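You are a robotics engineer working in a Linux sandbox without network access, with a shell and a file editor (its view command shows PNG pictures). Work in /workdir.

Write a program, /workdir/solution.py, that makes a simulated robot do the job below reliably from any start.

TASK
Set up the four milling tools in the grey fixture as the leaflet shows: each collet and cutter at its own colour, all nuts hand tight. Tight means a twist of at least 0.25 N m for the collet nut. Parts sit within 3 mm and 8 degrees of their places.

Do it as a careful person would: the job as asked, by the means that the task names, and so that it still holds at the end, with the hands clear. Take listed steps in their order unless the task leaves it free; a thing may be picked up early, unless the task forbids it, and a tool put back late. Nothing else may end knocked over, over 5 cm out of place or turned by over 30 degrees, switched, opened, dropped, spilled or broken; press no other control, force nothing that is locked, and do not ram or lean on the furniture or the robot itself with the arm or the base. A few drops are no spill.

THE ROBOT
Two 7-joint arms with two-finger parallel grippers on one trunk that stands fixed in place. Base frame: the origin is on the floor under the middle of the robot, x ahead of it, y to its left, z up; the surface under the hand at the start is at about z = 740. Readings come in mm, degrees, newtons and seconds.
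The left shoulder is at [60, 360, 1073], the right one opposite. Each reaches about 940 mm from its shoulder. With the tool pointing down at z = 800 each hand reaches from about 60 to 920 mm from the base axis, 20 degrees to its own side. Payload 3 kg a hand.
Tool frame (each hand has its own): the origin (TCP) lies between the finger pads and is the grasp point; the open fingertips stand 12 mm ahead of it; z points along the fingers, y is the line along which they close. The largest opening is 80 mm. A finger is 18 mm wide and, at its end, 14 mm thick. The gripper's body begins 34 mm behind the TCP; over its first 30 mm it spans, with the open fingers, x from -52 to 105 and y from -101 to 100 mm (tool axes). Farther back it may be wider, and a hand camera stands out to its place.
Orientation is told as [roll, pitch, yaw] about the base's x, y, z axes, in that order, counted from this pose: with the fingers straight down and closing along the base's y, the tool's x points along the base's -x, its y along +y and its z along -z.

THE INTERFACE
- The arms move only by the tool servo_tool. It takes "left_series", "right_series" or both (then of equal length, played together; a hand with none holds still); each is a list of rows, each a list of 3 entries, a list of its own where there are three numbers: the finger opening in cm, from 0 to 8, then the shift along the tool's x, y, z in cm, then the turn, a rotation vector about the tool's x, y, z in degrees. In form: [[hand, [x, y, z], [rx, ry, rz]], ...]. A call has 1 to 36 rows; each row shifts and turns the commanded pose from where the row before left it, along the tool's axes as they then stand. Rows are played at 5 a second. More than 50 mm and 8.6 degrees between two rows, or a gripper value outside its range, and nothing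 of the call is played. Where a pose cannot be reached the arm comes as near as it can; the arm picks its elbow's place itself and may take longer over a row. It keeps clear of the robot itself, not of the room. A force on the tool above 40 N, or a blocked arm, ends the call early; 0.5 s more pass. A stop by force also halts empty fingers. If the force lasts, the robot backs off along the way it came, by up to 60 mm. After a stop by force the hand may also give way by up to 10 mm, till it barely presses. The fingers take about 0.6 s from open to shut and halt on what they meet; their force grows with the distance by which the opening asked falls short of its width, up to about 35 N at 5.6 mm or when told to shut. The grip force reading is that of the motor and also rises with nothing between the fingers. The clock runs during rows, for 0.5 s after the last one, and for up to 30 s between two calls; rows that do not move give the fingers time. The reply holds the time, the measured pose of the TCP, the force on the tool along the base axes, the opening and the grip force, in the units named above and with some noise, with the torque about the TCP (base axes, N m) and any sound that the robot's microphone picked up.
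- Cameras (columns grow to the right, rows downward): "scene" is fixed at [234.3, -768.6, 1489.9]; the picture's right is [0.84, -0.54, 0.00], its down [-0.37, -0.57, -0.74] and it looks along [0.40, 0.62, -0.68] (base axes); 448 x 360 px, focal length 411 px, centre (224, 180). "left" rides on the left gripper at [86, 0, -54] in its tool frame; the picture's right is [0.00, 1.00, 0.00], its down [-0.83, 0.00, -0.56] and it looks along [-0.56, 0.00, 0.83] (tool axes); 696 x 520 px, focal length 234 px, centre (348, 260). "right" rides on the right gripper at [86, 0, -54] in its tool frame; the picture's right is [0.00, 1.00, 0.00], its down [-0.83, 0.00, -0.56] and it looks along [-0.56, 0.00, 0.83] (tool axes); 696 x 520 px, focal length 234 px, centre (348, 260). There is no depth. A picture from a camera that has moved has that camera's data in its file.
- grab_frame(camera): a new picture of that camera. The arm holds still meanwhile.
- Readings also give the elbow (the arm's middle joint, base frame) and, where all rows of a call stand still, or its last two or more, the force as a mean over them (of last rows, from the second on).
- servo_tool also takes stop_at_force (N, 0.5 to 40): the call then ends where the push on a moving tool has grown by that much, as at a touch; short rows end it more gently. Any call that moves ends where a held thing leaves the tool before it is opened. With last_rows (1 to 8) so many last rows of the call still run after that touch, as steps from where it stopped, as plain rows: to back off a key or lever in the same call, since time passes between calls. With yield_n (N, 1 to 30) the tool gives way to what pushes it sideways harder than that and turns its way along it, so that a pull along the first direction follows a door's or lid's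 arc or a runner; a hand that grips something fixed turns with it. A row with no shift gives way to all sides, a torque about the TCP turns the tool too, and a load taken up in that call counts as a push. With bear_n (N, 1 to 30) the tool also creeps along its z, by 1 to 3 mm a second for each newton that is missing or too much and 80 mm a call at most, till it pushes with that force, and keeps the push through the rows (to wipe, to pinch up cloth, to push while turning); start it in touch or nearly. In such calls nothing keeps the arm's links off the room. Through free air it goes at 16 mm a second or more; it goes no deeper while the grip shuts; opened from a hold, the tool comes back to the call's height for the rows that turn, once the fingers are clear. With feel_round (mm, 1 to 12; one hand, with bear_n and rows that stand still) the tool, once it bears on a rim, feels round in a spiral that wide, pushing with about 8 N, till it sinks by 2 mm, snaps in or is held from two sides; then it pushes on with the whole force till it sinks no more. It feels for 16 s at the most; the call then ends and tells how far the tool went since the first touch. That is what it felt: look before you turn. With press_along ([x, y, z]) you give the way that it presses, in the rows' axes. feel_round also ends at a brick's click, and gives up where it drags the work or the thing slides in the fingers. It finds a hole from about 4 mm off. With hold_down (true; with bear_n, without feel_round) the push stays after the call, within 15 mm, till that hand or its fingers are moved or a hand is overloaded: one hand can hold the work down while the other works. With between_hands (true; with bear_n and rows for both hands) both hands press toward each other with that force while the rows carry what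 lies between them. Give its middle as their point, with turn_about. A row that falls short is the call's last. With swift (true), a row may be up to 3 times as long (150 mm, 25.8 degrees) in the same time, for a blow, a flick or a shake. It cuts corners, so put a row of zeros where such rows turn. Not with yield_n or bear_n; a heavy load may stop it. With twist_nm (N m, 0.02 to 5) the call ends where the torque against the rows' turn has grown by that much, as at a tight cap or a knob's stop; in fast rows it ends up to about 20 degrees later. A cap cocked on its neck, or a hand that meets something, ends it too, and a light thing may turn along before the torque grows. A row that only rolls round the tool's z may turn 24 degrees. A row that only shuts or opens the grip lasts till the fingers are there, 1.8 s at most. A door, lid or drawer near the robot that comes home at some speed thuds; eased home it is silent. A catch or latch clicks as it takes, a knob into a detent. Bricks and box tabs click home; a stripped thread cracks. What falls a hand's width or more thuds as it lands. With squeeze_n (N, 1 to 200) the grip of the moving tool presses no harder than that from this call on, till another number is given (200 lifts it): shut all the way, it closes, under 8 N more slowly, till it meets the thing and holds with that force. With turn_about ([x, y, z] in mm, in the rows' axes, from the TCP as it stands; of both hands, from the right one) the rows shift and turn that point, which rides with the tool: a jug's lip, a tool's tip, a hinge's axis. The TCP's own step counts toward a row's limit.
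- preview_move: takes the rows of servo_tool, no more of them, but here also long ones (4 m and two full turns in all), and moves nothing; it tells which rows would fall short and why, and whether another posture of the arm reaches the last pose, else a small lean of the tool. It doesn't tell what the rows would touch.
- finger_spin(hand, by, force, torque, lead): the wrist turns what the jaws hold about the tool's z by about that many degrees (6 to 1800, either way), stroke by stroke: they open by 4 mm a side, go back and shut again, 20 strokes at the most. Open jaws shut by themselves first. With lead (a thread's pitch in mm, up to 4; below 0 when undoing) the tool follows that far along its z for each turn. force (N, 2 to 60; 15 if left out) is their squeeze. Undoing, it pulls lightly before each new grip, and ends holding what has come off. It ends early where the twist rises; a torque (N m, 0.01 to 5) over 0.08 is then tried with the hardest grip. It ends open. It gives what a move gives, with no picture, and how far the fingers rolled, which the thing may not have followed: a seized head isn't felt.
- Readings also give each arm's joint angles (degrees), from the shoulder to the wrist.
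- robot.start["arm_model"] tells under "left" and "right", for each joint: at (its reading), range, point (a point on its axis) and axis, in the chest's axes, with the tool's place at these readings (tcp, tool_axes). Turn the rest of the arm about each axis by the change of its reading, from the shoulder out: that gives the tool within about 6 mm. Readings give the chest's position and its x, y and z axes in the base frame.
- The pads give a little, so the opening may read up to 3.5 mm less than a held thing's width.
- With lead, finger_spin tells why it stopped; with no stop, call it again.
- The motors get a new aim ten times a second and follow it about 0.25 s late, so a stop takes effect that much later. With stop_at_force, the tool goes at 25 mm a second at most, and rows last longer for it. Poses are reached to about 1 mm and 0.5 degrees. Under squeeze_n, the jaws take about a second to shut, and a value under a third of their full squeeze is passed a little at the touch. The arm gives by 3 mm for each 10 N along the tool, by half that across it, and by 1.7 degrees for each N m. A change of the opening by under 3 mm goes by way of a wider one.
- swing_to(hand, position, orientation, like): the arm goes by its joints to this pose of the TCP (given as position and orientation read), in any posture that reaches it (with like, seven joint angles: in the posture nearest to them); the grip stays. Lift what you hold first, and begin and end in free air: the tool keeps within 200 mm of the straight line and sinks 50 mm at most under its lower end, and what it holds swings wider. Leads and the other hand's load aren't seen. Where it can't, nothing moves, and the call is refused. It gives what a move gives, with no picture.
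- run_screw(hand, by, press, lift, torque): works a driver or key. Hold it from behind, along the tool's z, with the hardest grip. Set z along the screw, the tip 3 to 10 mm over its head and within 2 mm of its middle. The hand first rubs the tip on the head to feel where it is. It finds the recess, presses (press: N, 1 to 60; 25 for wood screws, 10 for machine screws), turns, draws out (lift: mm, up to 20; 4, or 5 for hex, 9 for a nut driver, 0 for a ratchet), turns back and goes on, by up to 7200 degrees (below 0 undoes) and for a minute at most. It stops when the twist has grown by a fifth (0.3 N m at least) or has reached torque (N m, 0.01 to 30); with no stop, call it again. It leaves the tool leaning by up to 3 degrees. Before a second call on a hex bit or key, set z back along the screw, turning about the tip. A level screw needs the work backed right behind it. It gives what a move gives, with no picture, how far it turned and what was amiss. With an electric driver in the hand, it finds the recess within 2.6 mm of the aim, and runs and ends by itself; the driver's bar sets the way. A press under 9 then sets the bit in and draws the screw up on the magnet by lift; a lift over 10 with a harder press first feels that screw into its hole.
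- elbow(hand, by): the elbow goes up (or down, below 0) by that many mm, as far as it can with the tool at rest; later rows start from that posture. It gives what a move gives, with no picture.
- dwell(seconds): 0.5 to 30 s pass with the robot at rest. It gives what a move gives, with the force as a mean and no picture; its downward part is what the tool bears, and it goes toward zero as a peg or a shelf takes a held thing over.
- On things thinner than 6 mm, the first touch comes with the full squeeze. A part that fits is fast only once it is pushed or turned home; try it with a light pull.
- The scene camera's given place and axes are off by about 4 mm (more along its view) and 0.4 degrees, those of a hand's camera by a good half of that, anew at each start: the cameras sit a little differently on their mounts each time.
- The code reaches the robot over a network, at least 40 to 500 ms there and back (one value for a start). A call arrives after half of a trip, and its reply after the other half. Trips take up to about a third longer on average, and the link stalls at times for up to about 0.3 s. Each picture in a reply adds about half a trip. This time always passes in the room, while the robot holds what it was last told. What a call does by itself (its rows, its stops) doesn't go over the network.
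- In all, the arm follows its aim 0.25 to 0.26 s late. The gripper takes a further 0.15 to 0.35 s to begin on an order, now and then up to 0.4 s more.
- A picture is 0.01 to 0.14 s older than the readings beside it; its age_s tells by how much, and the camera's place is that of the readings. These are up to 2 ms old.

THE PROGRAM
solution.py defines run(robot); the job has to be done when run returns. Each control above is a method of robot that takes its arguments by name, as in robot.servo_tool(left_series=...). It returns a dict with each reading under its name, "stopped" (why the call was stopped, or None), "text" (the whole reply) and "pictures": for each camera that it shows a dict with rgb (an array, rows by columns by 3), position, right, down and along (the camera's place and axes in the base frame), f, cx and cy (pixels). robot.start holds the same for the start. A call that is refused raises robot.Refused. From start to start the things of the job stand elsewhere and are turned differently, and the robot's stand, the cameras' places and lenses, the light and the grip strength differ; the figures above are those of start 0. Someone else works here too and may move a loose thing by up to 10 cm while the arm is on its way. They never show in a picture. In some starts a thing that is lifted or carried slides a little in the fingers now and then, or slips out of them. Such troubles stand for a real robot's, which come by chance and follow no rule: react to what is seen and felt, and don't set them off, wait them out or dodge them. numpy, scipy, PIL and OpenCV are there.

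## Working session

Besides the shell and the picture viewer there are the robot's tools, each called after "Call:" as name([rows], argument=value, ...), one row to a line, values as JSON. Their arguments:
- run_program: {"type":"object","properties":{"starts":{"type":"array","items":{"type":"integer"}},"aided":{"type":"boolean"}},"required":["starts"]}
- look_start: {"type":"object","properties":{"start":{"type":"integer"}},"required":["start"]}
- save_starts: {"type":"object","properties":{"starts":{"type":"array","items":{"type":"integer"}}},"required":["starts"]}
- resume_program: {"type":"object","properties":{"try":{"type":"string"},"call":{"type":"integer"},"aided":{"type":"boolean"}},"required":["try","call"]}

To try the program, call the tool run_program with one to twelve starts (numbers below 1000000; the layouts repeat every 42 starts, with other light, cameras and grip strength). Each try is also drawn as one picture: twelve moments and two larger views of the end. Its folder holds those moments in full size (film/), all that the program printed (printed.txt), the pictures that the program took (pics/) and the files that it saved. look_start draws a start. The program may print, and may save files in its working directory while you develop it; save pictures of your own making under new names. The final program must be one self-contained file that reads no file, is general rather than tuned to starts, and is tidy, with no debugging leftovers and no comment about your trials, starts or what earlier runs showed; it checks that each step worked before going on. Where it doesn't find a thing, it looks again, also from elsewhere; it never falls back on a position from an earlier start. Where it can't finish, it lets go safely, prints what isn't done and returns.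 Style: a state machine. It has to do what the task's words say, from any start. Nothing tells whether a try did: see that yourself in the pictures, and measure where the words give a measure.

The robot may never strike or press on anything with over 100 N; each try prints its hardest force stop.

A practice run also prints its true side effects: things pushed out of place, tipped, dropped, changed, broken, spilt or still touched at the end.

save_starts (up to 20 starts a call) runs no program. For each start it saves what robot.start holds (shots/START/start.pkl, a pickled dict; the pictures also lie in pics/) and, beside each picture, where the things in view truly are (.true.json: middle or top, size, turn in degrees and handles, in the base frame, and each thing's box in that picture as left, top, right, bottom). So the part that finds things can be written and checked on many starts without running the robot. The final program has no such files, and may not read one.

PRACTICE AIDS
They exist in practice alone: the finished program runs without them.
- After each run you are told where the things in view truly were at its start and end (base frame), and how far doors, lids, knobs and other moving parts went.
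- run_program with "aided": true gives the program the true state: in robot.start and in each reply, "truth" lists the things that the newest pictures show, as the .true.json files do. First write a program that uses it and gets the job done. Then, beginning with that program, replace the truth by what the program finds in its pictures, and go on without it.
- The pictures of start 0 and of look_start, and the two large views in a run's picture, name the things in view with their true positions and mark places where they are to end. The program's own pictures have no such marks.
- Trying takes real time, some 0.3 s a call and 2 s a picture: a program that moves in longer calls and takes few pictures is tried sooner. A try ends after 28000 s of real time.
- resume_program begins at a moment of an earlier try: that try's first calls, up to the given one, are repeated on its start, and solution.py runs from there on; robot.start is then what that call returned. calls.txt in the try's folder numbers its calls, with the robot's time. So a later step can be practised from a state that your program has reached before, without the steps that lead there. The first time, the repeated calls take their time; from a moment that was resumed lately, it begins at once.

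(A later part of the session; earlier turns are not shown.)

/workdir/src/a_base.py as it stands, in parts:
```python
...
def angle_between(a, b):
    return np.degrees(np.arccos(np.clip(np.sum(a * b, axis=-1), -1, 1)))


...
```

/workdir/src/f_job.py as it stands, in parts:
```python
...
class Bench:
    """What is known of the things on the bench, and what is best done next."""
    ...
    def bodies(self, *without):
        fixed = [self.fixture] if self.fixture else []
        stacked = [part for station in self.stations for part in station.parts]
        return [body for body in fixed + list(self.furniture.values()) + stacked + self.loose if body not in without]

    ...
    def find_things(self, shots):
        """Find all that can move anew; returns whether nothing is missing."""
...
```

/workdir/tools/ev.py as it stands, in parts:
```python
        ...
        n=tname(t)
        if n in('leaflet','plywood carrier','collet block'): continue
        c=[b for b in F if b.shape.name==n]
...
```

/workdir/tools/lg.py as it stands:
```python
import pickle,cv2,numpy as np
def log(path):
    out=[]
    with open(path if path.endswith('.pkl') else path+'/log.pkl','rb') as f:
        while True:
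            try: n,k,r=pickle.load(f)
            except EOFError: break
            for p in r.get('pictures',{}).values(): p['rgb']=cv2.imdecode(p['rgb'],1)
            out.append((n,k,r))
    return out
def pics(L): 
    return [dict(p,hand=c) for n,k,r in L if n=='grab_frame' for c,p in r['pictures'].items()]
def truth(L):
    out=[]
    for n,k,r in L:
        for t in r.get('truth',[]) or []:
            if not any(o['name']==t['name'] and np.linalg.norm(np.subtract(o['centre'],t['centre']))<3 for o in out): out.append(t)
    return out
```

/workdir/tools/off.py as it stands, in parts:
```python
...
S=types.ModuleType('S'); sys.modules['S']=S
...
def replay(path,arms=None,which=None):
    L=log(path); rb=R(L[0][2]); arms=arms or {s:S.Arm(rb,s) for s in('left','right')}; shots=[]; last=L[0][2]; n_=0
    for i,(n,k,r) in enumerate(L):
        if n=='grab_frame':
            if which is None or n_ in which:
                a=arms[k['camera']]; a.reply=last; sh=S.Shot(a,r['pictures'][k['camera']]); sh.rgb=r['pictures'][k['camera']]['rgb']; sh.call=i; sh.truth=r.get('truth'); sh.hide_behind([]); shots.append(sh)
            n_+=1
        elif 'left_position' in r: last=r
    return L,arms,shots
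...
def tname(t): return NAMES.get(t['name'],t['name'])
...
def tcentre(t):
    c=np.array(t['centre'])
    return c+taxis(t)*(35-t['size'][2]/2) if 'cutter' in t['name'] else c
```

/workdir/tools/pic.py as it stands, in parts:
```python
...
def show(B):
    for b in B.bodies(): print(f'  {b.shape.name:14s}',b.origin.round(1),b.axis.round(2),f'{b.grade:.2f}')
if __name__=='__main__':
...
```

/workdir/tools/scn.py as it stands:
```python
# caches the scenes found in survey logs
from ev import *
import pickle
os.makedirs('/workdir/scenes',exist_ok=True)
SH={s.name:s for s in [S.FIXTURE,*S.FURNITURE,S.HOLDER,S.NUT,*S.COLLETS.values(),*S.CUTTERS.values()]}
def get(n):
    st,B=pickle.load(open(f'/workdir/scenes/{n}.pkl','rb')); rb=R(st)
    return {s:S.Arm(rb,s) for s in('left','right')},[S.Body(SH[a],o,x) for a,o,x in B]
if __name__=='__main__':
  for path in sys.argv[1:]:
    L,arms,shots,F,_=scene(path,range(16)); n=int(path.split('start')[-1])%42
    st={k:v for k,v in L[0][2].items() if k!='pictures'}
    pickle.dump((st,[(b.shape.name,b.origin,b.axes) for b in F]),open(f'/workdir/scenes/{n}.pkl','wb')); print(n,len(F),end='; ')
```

Call:
run_program(starts=[0,3,5,6,7,8,9,10,11,14,16,17], aided=true)

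```text
start 0: the program ran to its end; ended at 67 s after 54 calls; force stops 0; side effects: none; picture: runs/033_start0/film.png
truly, at the start (base frame, mm): tool holder middle [739.0, 402.0, 763.0], turned 160.0 degrees; red collet middle [681.0, -443.0, 763.0], turned -162.0 degrees; ball nose cutter middle [642.0, -518.0, 779.0], turned -162.0 degrees; tool holder middle [804.0, 25.0, 763.0], turned -103.0 degrees; yellow collet middle [576.0, -267.0, 757.0], turned -173.0 degrees; taper cutter middle [756.0, -481.0, 781.0], turned -162.0 degrees; tool holder middle [421.0, 85.0, 763.0], turned -75.0 degrees; green collet middle [840.0, -464.0, 757.0], turned -177.0 degrees; end cutter middle [585.0, -537.0, 781.0], turned -162.0 degrees; tool holder middle [579.0, 25.0, 761.0], turned -32.0 degrees; blue collet middle [624.0, -461.0, 763.0], turned -162.0 degrees; roughing cutter middle [699.0, -500.0, 780.0], turned -162.0 degrees; collet nut middle [874.0, -56.0, 752.0], turned -69.0 degrees; collet nut middle [758.0, -88.0, 752.0], turned -76.0 degrees; collet nut middle [809.0, -161.0, 752.0], turned 143.0 degrees; collet nut middle [755.0, -268.0, 752.0], turned -112.0 degrees
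truly, at the end (base frame, mm): tool holder middle [739.0, 402.0, 763.0], turned 160.0 degrees; red collet middle [681.0, -443.0, 763.0], turned -162.0 degrees; ball nose cutter middle [642.0, -518.0, 779.0], turned -162.0 degrees; tool holder middle [804.0, 25.0, 763.0], turned -103.0 degrees; yellow collet middle [576.0, -267.0, 757.0], turned -173.0 degrees; taper cutter middle [756.0, -481.0, 781.0], turned -162.0 degrees; tool holder middle [421.0, 85.0, 763.0], turned -75.0 degrees; green collet middle [840.0, -464.0, 757.0], turned -177.0 degrees; end cutter middle [585.0, -537.0, 781.0], turned -162.0 degrees; tool holder middle [579.0, 25.0, 761.0], turned -32.0 degrees; blue collet middle [624.0, -461.0, 763.0], turned -162.0 degrees; roughing cutter middle [699.0, -500.0, 780.0], turned -162.0 degrees; collet nut middle [874.0, -56.0, 752.0], turned -69.0 degrees; collet nut middle [758.0, -88.0, 752.0], turned -76.0 degrees; collet nut middle [809.0, -161.0, 752.0], turned 143.0 degrees; collet nut middle [755.0, -268.0, 752.0], turned -112.0 degrees

start 3: the program ran to its end; ended at 63 s after 53 calls; force stops 0; side effects: none; picture: runs/033_start3/film.png
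truly, at the start (base frame, mm): tool holder middle [489.0, 251.0, 763.0], turned 13.0 degrees; red collet middle [652.0, -366.0, 757.0], turned -125.0 degrees; ball nose cutter middle [528.0, -495.0, 779.0], turned 170.0 degrees; tool holder middle [397.0, -22.0, 763.0], turned -58.0 degrees; yellow collet middle [480.0, -240.0, 757.0], turned 127.0 degrees; taper cutter middle [647.0, -515.0, 781.0], turned 170.0 degrees; tool holder middle [668.0, 100.0, 762.0], turned -116.0 degrees; green collet middle [823.0, -420.0, 757.0], turned -148.0 degrees; end cutter middle [469.0, -485.0, 781.0], turned 170.0 degrees; tool holder middle [712.0, -116.0, 763.0], turned 69.0 degrees; blue collet middle [538.0, -436.0, 763.0], turned 170.0 degrees; roughing cutter middle [587.0, -505.0, 780.0], turned 170.0 degrees; collet nut middle [758.0, 13.0, 752.0], turned -138.0 degrees; collet nut middle [820.0, -71.0, 752.0], turned 133.0 degrees; collet nut middle [739.0, -227.0, 752.0], turned 4.0 degrees; collet nut middle [719.0, -334.0, 752.0], turned 38.0 degrees
truly, at the end (base frame, mm): tool holder middle [489.0, 251.0, 763.0], turned 13.0 degrees; red collet middle [652.0, -366.0, 757.0], turned -125.0 degrees; ball nose cutter middle [528.0, -495.0, 779.0], turned 170.0 degrees; tool holder middle [397.0, -22.0, 763.0], turned -58.0 degrees; yellow collet middle [480.0, -240.0, 757.0], turned 127.0 degrees; taper cutter middle [647.0, -515.0, 781.0], turned 170.0 degrees; tool holder middle [668.0, 100.0, 762.0], turned -116.0 degrees; green collet middle [823.0, -420.0, 757.0], turned -148.0 degrees; end cutter middle [469.0, -485.0, 781.0], turned 170.0 degrees; tool holder middle [712.0, -116.0, 763.0], turned 69.0 degrees; blue collet middle [538.0, -436.0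, 763.0], turned 170.0 degrees; roughing cutter middle [587.0, -505.0, 780.0], turned 170.0 degrees; collet nut middle [758.0, 13.0, 752.0], turned -138.0 degrees; collet nut middle [820.0, -71.0, 752.0], turned 133.0 degrees; collet nut middle [739.0, -227.0, 752.0], turned 4.0 degrees; collet nut middle [719.0, -334.0, 752.0], turned 38.0 degrees

start 5: the program ran to its end; ended at 75 s after 53 calls; force stops 0; side effects: none; picture: runs/033_start5/film.png
truly, at the start (base frame, mm): tool holder middle [840.0, 192.0, 763.0], turned 129.0 degrees; red collet middle [762.0, -297.0, 757.0], turned -110.0 degrees; ball nose cutter middle [625.0, -512.0, 779.0], turned 177.0 degrees; tool holder middle [532.0, 53.0, 763.0], turned -137.0 degrees; yellow collet middle [512.0, -270.0, 757.0], turned 135.0 degrees; taper cutter middle [745.0, -518.0, 781.0], turned 177.0 degrees; tool holder middle [665.0, 107.0, 765.0], turned -90.0 degrees; green collet middle [683.0, -318.0, 757.0], turned -43.0 degrees; end cutter middle [566.0, -509.0, 781.0], turned 177.0 degrees; tool holder middle [741.0, -46.0, 761.0], turned 116.0 degrees; blue collet middle [620.0, -364.0, 757.0], turned 97.0 degrees; roughing cutter middle [685.0, -515.0, 780.0], turned 177.0 degrees; collet nut middle [812.0, 66.0, 752.0], turned 120.0 degrees; collet nut middle [698.0, -133.0, 752.0], turned 164.0 degrees; collet nut middle [790.0, -69.0, 752.0], turned -7.0 degrees; collet nut middle [787.0, -229.0, 752.0], turned -9.0 degrees
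truly, at the end (base frame, mm): tool holder middle [840.0, 192.0, 763.0], turned 129.0 degrees; red collet middle [762.0, -297.0, 757.0], turned -110.0 degrees; ball nose cutter middle [625.0, -512.0, 779.0], turned 177.0 degrees; tool holder middle [532.0, 53.0, 763.0], turned -137.0 degrees; yellow collet middle [512.0, -270.0, 757.0], turned 135.0 degrees; taper cutter middle [745.0, -518.0, 781.0], turned 177.0 degrees; tool holder middle [665.0, 107.0, 765.0], turned -90.0 degrees; green collet middle [683.0, -318.0, 757.0], turned -43.0 degrees; end cutter middle [566.0, -509.0, 781.0], turned 177.0 degrees; tool holder middle [741.0, -46.0, 761.0], turned 116.0 degrees; blue collet middle [620.0, -364.0, 757.0], turned 97.0 degrees; roughing cutter middle [685.0, -515.0, 780.0], turned 177.0 degrees; collet nut middle [812.0, 66.0, 752.0], turned 120.0 degrees; collet nut middle [698.0, -133.0, 752.0], turned 164.0 degrees; collet nut middle [790.0, -69.0, 752.0], turned -7.0 degrees; collet nut middle [787.0, -229.0, 752.0], turned -9.0 degrees

start 6: the program ran to its end; ended at 71 s after 54 calls; force stops 0; side effects: none; picture: runs/033_start6/film.png
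truly, at the start (base frame, mm): tool holder middle [485.0, 57.0, 763.0], turned -119.0 degrees; red collet middle [685.0, -312.0, 757.0], turned 43.0 degrees; ball nose cutter middle [549.0, -446.0, 779.0], turned -174.0 degrees; tool holder middle [461.0, -131.0, 763.0], turned 154.0 degrees; yellow collet middle [558.0, -266.0, 757.0], turned -102.0 degrees; taper cutter middle [668.0, -434.0, 781.0], turned -174.0 degrees; tool holder middle [597.0, 414.0, 763.0], turned 164.0 degrees; green collet middle [758.0, -397.0, 757.0], turned 39.0 degrees; end cutter middle [489.0, -452.0, 781.0], turned -174.0 degrees; tool holder middle [833.0, 275.0, 763.0], turned 143.0 degrees; blue collet middle [634.0, -311.0, 751.0], turned -16.0 degrees; roughing cutter middle [608.0, -440.0, 780.0], turned -174.0 degrees; collet nut middle [736.0, 92.0, 752.0], turned -47.0 degrees; collet nut middle [759.0, -20.0, 752.0], turned 12.0 degrees; collet nut middle [728.0, -195.0, 752.0], turned 115.0 degrees; collet nut middle [773.0, -283.0, 752.0], turned 70.0 degrees
truly, at the end (base frame, mm): tool holder middle [485.0, 57.0, 763.0], turned -119.0 degrees; red collet middle [685.0, -312.0, 757.0], turned 43.0 degrees; ball nose cutter middle [549.0, -446.0, 779.0], turned -174.0 degrees; tool holder middle [461.0, -131.0, 763.0], turned 154.0 degrees; yellow collet middle [558.0, -266.0, 757.0], turned -102.0 degrees; taper cutter middle [668.0, -434.0, 781.0], turned -174.0 degrees; tool holder middle [597.0, 414.0, 763.0], turned 164.0 degrees; green collet middle [758.0, -397.0, 757.0], turned 39.0 degrees; end cutter middle [489.0, -452.0, 781.0], turned -174.0 degrees; tool holder middle [833.0, 275.0, 763.0], turned 143.0 degrees; blue collet middle [634.0, -311.0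, 751.0], turned -16.0 degrees; roughing cutter middle [608.0, -440.0, 780.0], turned -174.0 degrees; collet nut middle [736.0, 92.0, 752.0], turned -47.0 degrees; collet nut middle [759.0, -20.0, 752.0], turned 12.0 degrees; collet nut middle [728.0, -195.0, 752.0], turned 115.0 degrees; collet nut middle [773.0, -283.0, 752.0], turned 70.0 degrees

start 7: the program ran to its end; ended at 66 s after 54 calls; force stops 0; side effects: none; picture: runs/033_start7/film.png
truly, at the start (base frame, mm): tool holder middle [464.0, 124.0, 763.0], turned -113.0 degrees; red collet middle [701.0, -292.0, 757.0], turned 78.0 degrees; ball nose cutter middle [656.0, -518.0, 779.0], turned -157.0 degrees; tool holder middle [559.0, 331.0, 763.0], turned -179.0 degrees; yellow collet middle [382.0, -394.0, 757.0], turned -145.0 degrees; taper cutter middle [767.0, -472.0, 781.0], turned -157.0 degrees; tool holder middle [761.0, 66.0, 763.0], turned 174.0 degrees; green collet middle [804.0, -321.0, 757.0], turned 14.0 degrees; end cutter middle [601.0, -542.0, 781.0], turned -157.0 degrees; tool holder middle [737.0, 336.0, 763.0], turned -1.0 degrees; blue collet middle [544.0, -339.0, 757.0], turned 85.0 degrees; roughing cutter middle [711.0, -495.0, 780.0], turned -157.0 degrees; collet nut middle [722.0, -19.0, 752.0], turned 6.0 degrees; collet nut middle [712.0, -106.0, 752.0], turned -108.0 degrees; collet nut middle [800.0, -157.0, 752.0], turned -21.0 degrees; collet nut middle [714.0, -232.0, 752.0], turned 147.0 degrees
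truly, at the end (base frame, mm): tool holder middle [464.0, 124.0, 763.0], turned -113.0 degrees; red collet middle [701.0, -292.0, 757.0], turned 78.0 degrees; ball nose cutter middle [656.0, -518.0, 779.0], turned -157.0 degrees; tool holder middle [559.0, 331.0, 763.0], turned -179.0 degrees; yellow collet middle [382.0, -394.0, 757.0], turned -145.0 degrees; taper cutter middle [767.0, -472.0, 781.0], turned -157.0 degrees; tool holder middle [761.0, 66.0, 763.0], turned 174.0 degrees; green collet middle [804.0, -321.0, 757.0], turned 14.0 degrees; end cutter middle [601.0, -542.0, 781.0], turned -157.0 degrees; tool holder middle [737.0, 336.0, 763.0], turned -1.0 degrees; blue collet middle [544.0, -339.0, 757.0], turned 85.0 degrees; roughing cutter middle [711.0, -495.0, 780.0], turned -157.0 degrees; collet nut middle [722.0, -19.0, 752.0], turned 6.0 degrees; collet nut middle [712.0, -106.0, 752.0], turned -108.0 degrees; collet nut middle [800.0, -157.0, 752.0], turned -21.0 degrees; collet nut middle [714.0, -232.0, 752.0], turned 147.0 degrees

start 8: the program ran to its end; ended at 65 s after 53 calls; force stops 0; side effects: none; picture: runs/033_start8/film.png
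truly, at the start (base frame, mm): tool holder middle [434.0, 71.0, 763.0], turned 8.0 degrees; red collet middle [797.0, -275.0, 757.0], turned -118.0 degrees; ball nose cutter middle [572.0, -508.0, 779.0], turned -176.0 degrees; tool holder middle [456.0, 246.0, 763.0], turned -160.0 degrees; yellow collet middle [494.0, -307.0, 757.0], turned -171.0 degrees; taper cutter middle [692.0, -500.0, 781.0], turned -176.0 degrees; tool holder middle [710.0, -43.0, 763.0], turned -90.0 degrees; green collet middle [811.0, -447.0, 757.0], turned -93.0 degrees; end cutter middle [513.0, -511.0, 781.0], turned -176.0 degrees; tool holder middle [759.0, 83.0, 763.0], turned -90.0 degrees; blue collet middle [492.0, -215.0, 757.0], turned 104.0 degrees; roughing cutter middle [632.0, -504.0, 780.0], turned -176.0 degrees; collet nut middle [773.0, -15.0, 752.0], turned -173.0 degrees; collet nut middle [803.0, -95.0, 752.0], turned -140.0 degrees; collet nut middle [709.0, -170.0, 752.0], turned -72.0 degrees; collet nut middle [793.0, -191.0, 752.0], turned 91.0 degrees
truly, at the end (base frame, mm): tool holder middle [434.0, 71.0, 763.0], turned 8.0 degrees; red collet middle [797.0, -275.0, 757.0], turned -118.0 degrees; ball nose cutter middle [572.0, -508.0, 779.0], turned -176.0 degrees; tool holder middle [456.0, 246.0, 763.0], turned -160.0 degrees; yellow collet middle [494.0, -307.0, 757.0], turned -171.0 degrees; taper cutter middle [692.0, -500.0, 781.0], turned -176.0 degrees; tool holder middle [710.0, -43.0, 763.0], turned -90.0 degrees; green collet middle [811.0, -447.0, 757.0], turned -93.0 degrees; end cutter middle [513.0, -511.0, 781.0], turned -176.0 degrees; tool holder middle [759.0, 83.0, 763.0], turned -90.0 degrees; blue collet middle [492.0, -215.0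, 757.0], turned 104.0 degrees; roughing cutter middle [632.0, -504.0, 780.0], turned -176.0 degrees; collet nut middle [773.0, -15.0, 752.0], turned -173.0 degrees; collet nut middle [803.0, -95.0, 752.0], turned -140.0 degrees; collet nut middle [709.0, -170.0, 752.0], turned -72.0 degrees; collet nut middle [793.0, -191.0, 752.0], turned 91.0 degrees

start 9: the program ran to its end; ended at 82 s after 53 calls; force stops 0; side effects: none; picture: runs/033_start9/film.png
truly, at the start (base frame, mm): tool holder middle [465.0, 35.0, 763.0], turned 119.0 degrees; red collet middle [789.0, -283.0, 757.0], turned 44.0 degrees; ball nose cutter middle [527.0, -512.0, 779.0], turned -166.0 degrees; tool holder middle [727.0, -36.0, 763.0], turned -48.0 degrees; yellow collet middle [526.0, -227.0, 757.0], turned 160.0 degrees; taper cutter middle [644.0, -483.0, 781.0], turned -166.0 degrees; tool holder middle [821.0, 231.0, 763.0], turned 115.0 degrees; green collet middle [748.0, -408.0, 757.0], turned -59.0 degrees; end cutter middle [469.0, -527.0, 781.0], turned -166.0 degrees; tool holder middle [703.0, 80.0, 763.0], turned 162.0 degrees; blue collet middle [513.0, -454.0, 763.0], turned -166.0 degrees; roughing cutter middle [585.0, -498.0, 780.0], turned -166.0 degrees; collet nut middle [799.0, 72.0, 752.0], turned -46.0 degrees; collet nut middle [807.0, -68.0, 752.0], turned -150.0 degrees; collet nut middle [827.0, -186.0, 752.0], turned 109.0 degrees; collet nut middle [728.0, -183.0, 752.0], turned 134.0 degrees
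truly, at the end (base frame, mm): tool holder middle [465.0, 35.0, 763.0], turned 119.0 degrees; red collet middle [789.0, -283.0, 757.0], turned 44.0 degrees; ball nose cutter middle [527.0, -512.0, 779.0], turned -166.0 degrees; tool holder middle [727.0, -36.0, 763.0], turned -48.0 degrees; yellow collet middle [526.0, -227.0, 757.0], turned 160.0 degrees; taper cutter middle [644.0, -483.0, 781.0], turned -166.0 degrees; tool holder middle [821.0, 231.0, 763.0], turned 115.0 degrees; green collet middle [748.0, -408.0, 757.0], turned -59.0 degrees; end cutter middle [469.0, -527.0, 781.0], turned -166.0 degrees; tool holder middle [703.0, 80.0, 763.0], turned 162.0 degrees; blue collet middle [513.0, -454.0, 763.0], turned -166.0 degrees; roughing cutter middle [585.0, -498.0, 780.0], turned -166.0 degrees; collet nut middle [799.0, 72.0, 752.0], turned -46.0 degrees; collet nut middle [807.0, -68.0, 752.0], turned -150.0 degrees; collet nut middle [827.0, -186.0, 752.0], turned 109.0 degrees; collet nut middle [728.0, -183.0, 752.0], turned 134.0 degrees

start 10: the program ran to its end; ended at 65 s after 53 calls; force stops 0; side effects: none; picture: runs/033_start10/film.png
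truly, at the start (base frame, mm): tool holder middle [723.0, -32.0, 762.0], turned -142.0 degrees; red collet middle [757.0, -343.0, 757.0], turned -176.0 degrees; ball nose cutter middle [636.0, -512.0, 779.0], turned 176.0 degrees; tool holder middle [377.0, 154.0, 763.0], turned 80.0 degrees; yellow collet middle [585.0, -390.0, 757.0], turned 33.0 degrees; taper cutter middle [755.0, -521.0, 781.0], turned 176.0 degrees; tool holder middle [809.0, 175.0, 763.0], turned -124.0 degrees; green collet middle [833.0, -262.0, 757.0], turned 167.0 degrees; end cutter middle [576.0, -508.0, 781.0], turned 176.0 degrees; tool holder middle [480.0, -57.0, 763.0], turned 70.0 degrees; blue collet middle [523.0, -347.0, 757.0], turned -97.0 degrees; roughing cutter middle [695.0, -517.0, 780.0], turned 176.0 degrees; collet nut middle [722.0, -88.0, 752.0], turned -99.0 degrees; collet nut middle [789.0, -11.0, 752.0], turned -60.0 degrees; collet nut middle [703.0, -269.0, 752.0], turned 102.0 degrees; collet nut middle [773.0, -241.0, 752.0], turned -132.0 degrees
truly, at the end (base frame, mm): tool holder middle [723.0, -32.0, 762.0], turned -142.0 degrees; red collet middle [757.0, -343.0, 757.0], turned -176.0 degrees; ball nose cutter middle [636.0, -512.0, 779.0], turned 176.0 degrees; tool holder middle [377.0, 154.0, 763.0], turned 80.0 degrees; yellow collet middle [585.0, -390.0, 757.0], turned 33.0 degrees; taper cutter middle [755.0, -521.0, 781.0], turned 176.0 degrees; tool holder middle [809.0, 175.0, 763.0], turned -124.0 degrees; green collet middle [833.0, -262.0, 757.0], turned 167.0 degrees; end cutter middle [576.0, -508.0, 781.0], turned 176.0 degrees; tool holder middle [480.0, -57.0, 763.0], turned 70.0 degrees; blue collet middle [523.0, -347.0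, 757.0], turned -97.0 degrees; roughing cutter middle [695.0, -517.0, 780.0], turned 176.0 degrees; collet nut middle [722.0, -88.0, 752.0], turned -99.0 degrees; collet nut middle [789.0, -11.0, 752.0], turned -60.0 degrees; collet nut middle [703.0, -269.0, 752.0], turned 102.0 degrees; collet nut middle [773.0, -241.0, 752.0], turned -132.0 degrees

start 11: the program ran to its end; ended at 61 s after 53 calls; force stops 0; side effects: none; picture: runs/033_start11/film.png
truly, at the start (base frame, mm): tool holder middle [762.0, 135.0, 763.0], turned -150.0 degrees; red collet middle [642.0, -380.0, 763.0], turned -171.0 degrees; ball nose cutter middle [592.0, -448.0, 779.0], turned -171.0 degrees; tool holder middle [488.0, 370.0, 763.0], turned 15.0 degrees; yellow collet middle [546.0, -302.0, 757.0], turned -118.0 degrees; taper cutter middle [711.0, -429.0, 781.0], turned -171.0 degrees; tool holder middle [435.0, 115.0, 763.0], turned -48.0 degrees; green collet middle [813.0, -348.0, 757.0], turned 2.0 degrees; end cutter middle [533.0, -458.0, 781.0], turned -171.0 degrees; tool holder middle [698.0, 222.0, 804.0], turned -90.0 degrees; blue collet middle [658.0, -272.0, 757.0], turned 117.0 degrees; roughing cutter middle [651.0, -439.0, 780.0], turned -171.0 degrees; collet nut middle [760.0, 65.0, 752.0], turned -90.0 degrees; collet nut middle [736.0, -59.0, 752.0], turned -155.0 degrees; collet nut middle [764.0, -139.0, 752.0], turned 3.0 degrees; collet nut middle [756.0, -297.0, 752.0], turned -91.0 degrees
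truly, at the end (base frame, mm): tool holder middle [762.0, 135.0, 763.0], turned -150.0 degrees; red collet middle [642.0, -380.0, 763.0], turned -171.0 degrees; ball nose cutter middle [592.0, -448.0, 779.0], turned -171.0 degrees; tool holder middle [488.0, 370.0, 763.0], turned 15.0 degrees; yellow collet middle [546.0, -302.0, 757.0], turned -118.0 degrees; taper cutter middle [711.0, -429.0, 781.0], turned -171.0 degrees; tool holder middle [435.0, 115.0, 763.0], turned -48.0 degrees; green collet middle [813.0, -348.0, 757.0], turned 2.0 degrees; end cutter middle [533.0, -458.0, 781.0], turned -171.0 degrees; tool holder middle [698.0, 222.0, 804.0], turned -90.0 degrees; blue collet middle [658.0, -272.0, 757.0], turned 117.0 degrees; roughing cutter middle [651.0, -439.0, 780.0], turned -171.0 degrees; collet nut middle [760.0, 65.0, 752.0], turned -90.0 degrees; collet nut middle [736.0, -59.0, 752.0], turned -155.0 degrees; collet nut middle [764.0, -139.0, 752.0], turned 3.0 degrees; collet nut middle [756.0, -297.0, 752.0], turned -91.0 degrees

start 14: the program ran to its end; ended at 72 s after 53 calls; force stops 0; side effects: none; picture: runs/033_start14/film.png
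truly, at the start (base frame, mm): tool holder middle [609.0, 379.0, 763.0], turned 140.0 degrees; red collet middle [703.0, -369.0, 757.0], turned 67.0 degrees; ball nose cutter middle [645.0, -510.0, 779.0], turned -176.0 degrees; tool holder middle [529.0, 45.0, 761.0], turned 43.0 degrees; yellow collet middle [399.0, -280.0, 757.0], turned 152.0 degrees; taper cutter middle [765.0, -502.0, 781.0], turned -176.0 degrees; tool holder middle [462.0, 197.0, 763.0], turned 168.0 degrees; green collet middle [853.0, -326.0, 757.0], turned -24.0 degrees; end cutter middle [585.0, -514.0, 781.0], turned -176.0 degrees; tool holder middle [845.0, -69.0, 765.0], turned 79.0 degrees; blue collet middle [641.0, -450.0, 763.0], turned -176.0 degrees; roughing cutter middle [705.0, -506.0, 780.0], turned -176.0 degrees; collet nut middle [807.0, 109.0, 752.0], turned -172.0 degrees; collet nut middle [828.0, -105.0, 752.0], turned 82.0 degrees; collet nut middle [820.0, -211.0, 752.0], turned -81.0 degrees; collet nut middle [713.0, -299.0, 752.0], turned 72.0 degrees
truly, at the end (base frame, mm): tool holder middle [609.0, 379.0, 763.0], turned 140.0 degrees; red collet middle [703.0, -369.0, 757.0], turned 67.0 degrees; ball nose cutter middle [645.0, -510.0, 779.0], turned -176.0 degrees; tool holder middle [529.0, 45.0, 761.0], turned 43.0 degrees; yellow collet middle [399.0, -280.0, 757.0], turned 152.0 degrees; taper cutter middle [765.0, -502.0, 781.0], turned -176.0 degrees; tool holder middle [462.0, 197.0, 763.0], turned 168.0 degrees; green collet middle [853.0, -326.0, 757.0], turned -24.0 degrees; end cutter middle [585.0, -514.0, 781.0], turned -176.0 degrees; tool holder middle [845.0, -69.0, 765.0], turned 79.0 degrees; blue collet middle [641.0, -450.0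, 763.0], turned -176.0 degrees; roughing cutter middle [705.0, -506.0, 780.0], turned -176.0 degrees; collet nut middle [807.0, 109.0, 752.0], turned -172.0 degrees; collet nut middle [828.0, -105.0, 752.0], turned 82.0 degrees; collet nut middle [820.0, -211.0, 752.0], turned -81.0 degrees; collet nut middle [713.0, -299.0, 752.0], turned 72.0 degrees

start 16: the program ran to its end; ended at 67 s after 53 calls; force stops 0; side effects: none; picture: runs/033_start16/film.png
truly, at the start (base frame, mm): tool holder middle [474.0, -112.0, 763.0], turned -108.0 degrees; red collet middle [674.0, -396.0, 757.0], turned -139.0 degrees; ball nose cutter middle [636.0, -555.0, 779.0], turned 164.0 degrees; tool holder middle [766.0, 8.0, 763.0], turned -13.0 degrees; yellow collet middle [539.0, -394.0, 757.0], turned 148.0 degrees; taper cutter middle [752.0, -588.0, 781.0], turned 164.0 degrees; tool holder middle [625.0, 337.0, 763.0], turned -176.0 degrees; green collet middle [821.0, -378.0, 757.0], turned 127.0 degrees; end cutter middle [579.0, -539.0, 781.0], turned 164.0 degrees; tool holder middle [862.0, 171.0, 763.0], turned -89.0 degrees; blue collet middle [512.0, -445.0, 757.0], turned -103.0 degrees; roughing cutter middle [694.0, -571.0, 780.0], turned 164.0 degrees; collet nut middle [827.0, -157.0, 752.0], turned 161.0 degrees; collet nut middle [710.0, -122.0, 752.0], turned -97.0 degrees; collet nut middle [697.0, -207.0, 752.0], turned -44.0 degrees; collet nut middle [740.0, -300.0, 752.0], turned 53.0 degrees
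truly, at the end (base frame, mm): tool holder middle [474.0, -112.0, 763.0], turned -108.0 degrees; red collet middle [674.0, -396.0, 757.0], turned -139.0 degrees; ball nose cutter middle [636.0, -555.0, 779.0], turned 164.0 degrees; tool holder middle [766.0, 8.0, 763.0], turned -13.0 degrees; yellow collet middle [539.0, -394.0, 757.0], turned 148.0 degrees; taper cutter middle [752.0, -588.0, 781.0], turned 164.0 degrees; tool holder middle [625.0, 337.0, 763.0], turned -176.0 degrees; green collet middle [821.0, -378.0, 757.0], turned 127.0 degrees; end cutter middle [579.0, -539.0, 781.0], turned 164.0 degrees; tool holder middle [862.0, 171.0, 763.0], turned -89.0 degrees; blue collet middle [512.0, -445.0, 757.0], turned -103.0 degrees; roughing cutter middle [694.0, -571.0, 780.0], turned 164.0 degrees; collet nut middle [827.0, -157.0, 752.0], turned 161.0 degrees; collet nut middle [710.0, -122.0, 752.0], turned -97.0 degrees; collet nut middle [697.0, -207.0, 752.0], turned -44.0 degrees; collet nut middle [740.0, -300.0, 752.0], turned 53.0 degrees

start 17: the program ran to its end; ended at 69 s after 54 calls; force stops 0; side effects: none; picture: runs/033_start17/film.png
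truly, at the start (base frame, mm): tool holder middle [494.0, 151.0, 763.0], turned 151.0 degrees; red collet middle [751.0, -297.0, 757.0], turned -42.0 degrees; ball nose cutter middle [693.0, -463.0, 779.0], turned -180.0 degrees; tool holder middle [518.0, -104.0, 763.0], turned 114.0 degrees; yellow collet middle [564.0, -357.0, 757.0], turned 96.0 degrees; taper cutter middle [813.0, -462.0, 781.0], turned -180.0 degrees; tool holder middle [752.0, 49.0, 763.0], turned -97.0 degrees; green collet middle [887.0, -215.0, 757.0], turned 2.0 degrees; end cutter middle [633.0, -464.0, 781.0], turned -180.0 degrees; tool holder middle [839.0, 212.0, 763.0], turned -109.0 degrees; blue collet middle [815.0, -294.0, 757.0], turned 162.0 degrees; roughing cutter middle [753.0, -463.0, 780.0], turned -180.0 degrees; collet nut middle [847.0, 80.0, 752.0], turned -72.0 degrees; collet nut middle [782.0, -93.0, 752.0], turned 21.0 degrees; collet nut middle [779.0, -223.0, 752.0], turned -144.0 degrees; collet nut middle [852.0, -148.0, 752.0], turned -72.0 degrees
truly, at the end (base frame, mm): tool holder middle [494.0, 151.0, 763.0], turned 151.0 degrees; red collet middle [751.0, -297.0, 757.0], turned -42.0 degrees; ball nose cutter middle [693.0, -463.0, 779.0], turned -180.0 degrees; tool holder middle [518.0, -104.0, 763.0], turned 114.0 degrees; yellow collet middle [564.0, -357.0, 757.0], turned 96.0 degrees; taper cutter middle [813.0, -462.0, 781.0], turned -180.0 degrees; tool holder middle [752.0, 49.0, 763.0], turned -97.0 degrees; green collet middle [887.0, -215.0, 757.0], turned 2.0 degrees; end cutter middle [633.0, -464.0, 781.0], turned -180.0 degrees; tool holder middle [839.0, 212.0, 763.0], turned -109.0 degrees; blue collet middle [815.0, -294.0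, 757.0], turned 162.0 degrees; roughing cutter middle [753.0, -463.0, 780.0], turned -180.0 degrees; collet nut middle [847.0, 80.0, 752.0], turned -72.0 degrees; collet nut middle [782.0, -93.0, 752.0], turned 21.0 degrees; collet nut middle [779.0, -223.0, 752.0], turned -144.0 degrees; collet nut middle [852.0, -148.0, 752.0], turned -72.0 degrees
```

```bash
cd /workdir/tools && cat > allv.py <<'E'
# vision check against the truth (as the program does it) + scene cache
from off import *
import pickle
for path in sys.argv[1:]:
    t0=time.time(); L,arms,shots=replay(path,which=range(16)); B=S.Bench(list(arms.values())); ok=B.find_things(shots); F=B.bodies()
    T=truth(L[:shots[-1].call+1]); n=int(path.split('start')[-1])%42; o=[]; worst=0
    for t in T:
        nm=tname(t)
        if nm in('leaflet','plywood carrier','collet block','riser pin'): continue
        c=[b for b in F if b.shape.name==nm]; b=min(c,key=lambda b:np.linalg.norm(b.origin-tcentre(t))) if c else None
        if b is None or np.linalg.norm(b.origin-tcentre(t))>8: o.append(f'**MISS {nm} {t["centre"]} {t["tilt"]}**'); continue
        e=np.linalg.norm(b.origin-tcentre(t)); a=abs(S.angle_between(b.axis,S.UP)-t['tilt']); worst=max(worst,e)
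        if e>2.2 or a>2.5 or b.grade<0.54: o.append(f'[{nm} {t["centre"]} tilt {t["tilt"]}: e{e:.1f} a{a:.0f} g{b.grade:.2f}]')
    print(n,ok,len(F),'%.0fs'%(time.time()-t0),*[f'{b.grade:.2f}' for b in F[:4]],f'worst {worst:.1f}',*o,flush=True)
    st={k:v for k,v in L[0][2].items() if k!='pictures'}
    pickle.dump((st,[(b.shape.name,b.origin,b.axes) for b in F]),open(f'/workdir/scenes/{n}.pkl','wb'))
E
(nohup sh -c 'python3 allv.py ../runs/033_start* > /tmp/v33.txt 2>&1; python3 dry.py 0 3 5 6 7 8 9 10 11 14 16 17 > /tmp/d33.txt 2>&1' >/dev/null 2>&1 &)
```

```text
(no output)
```

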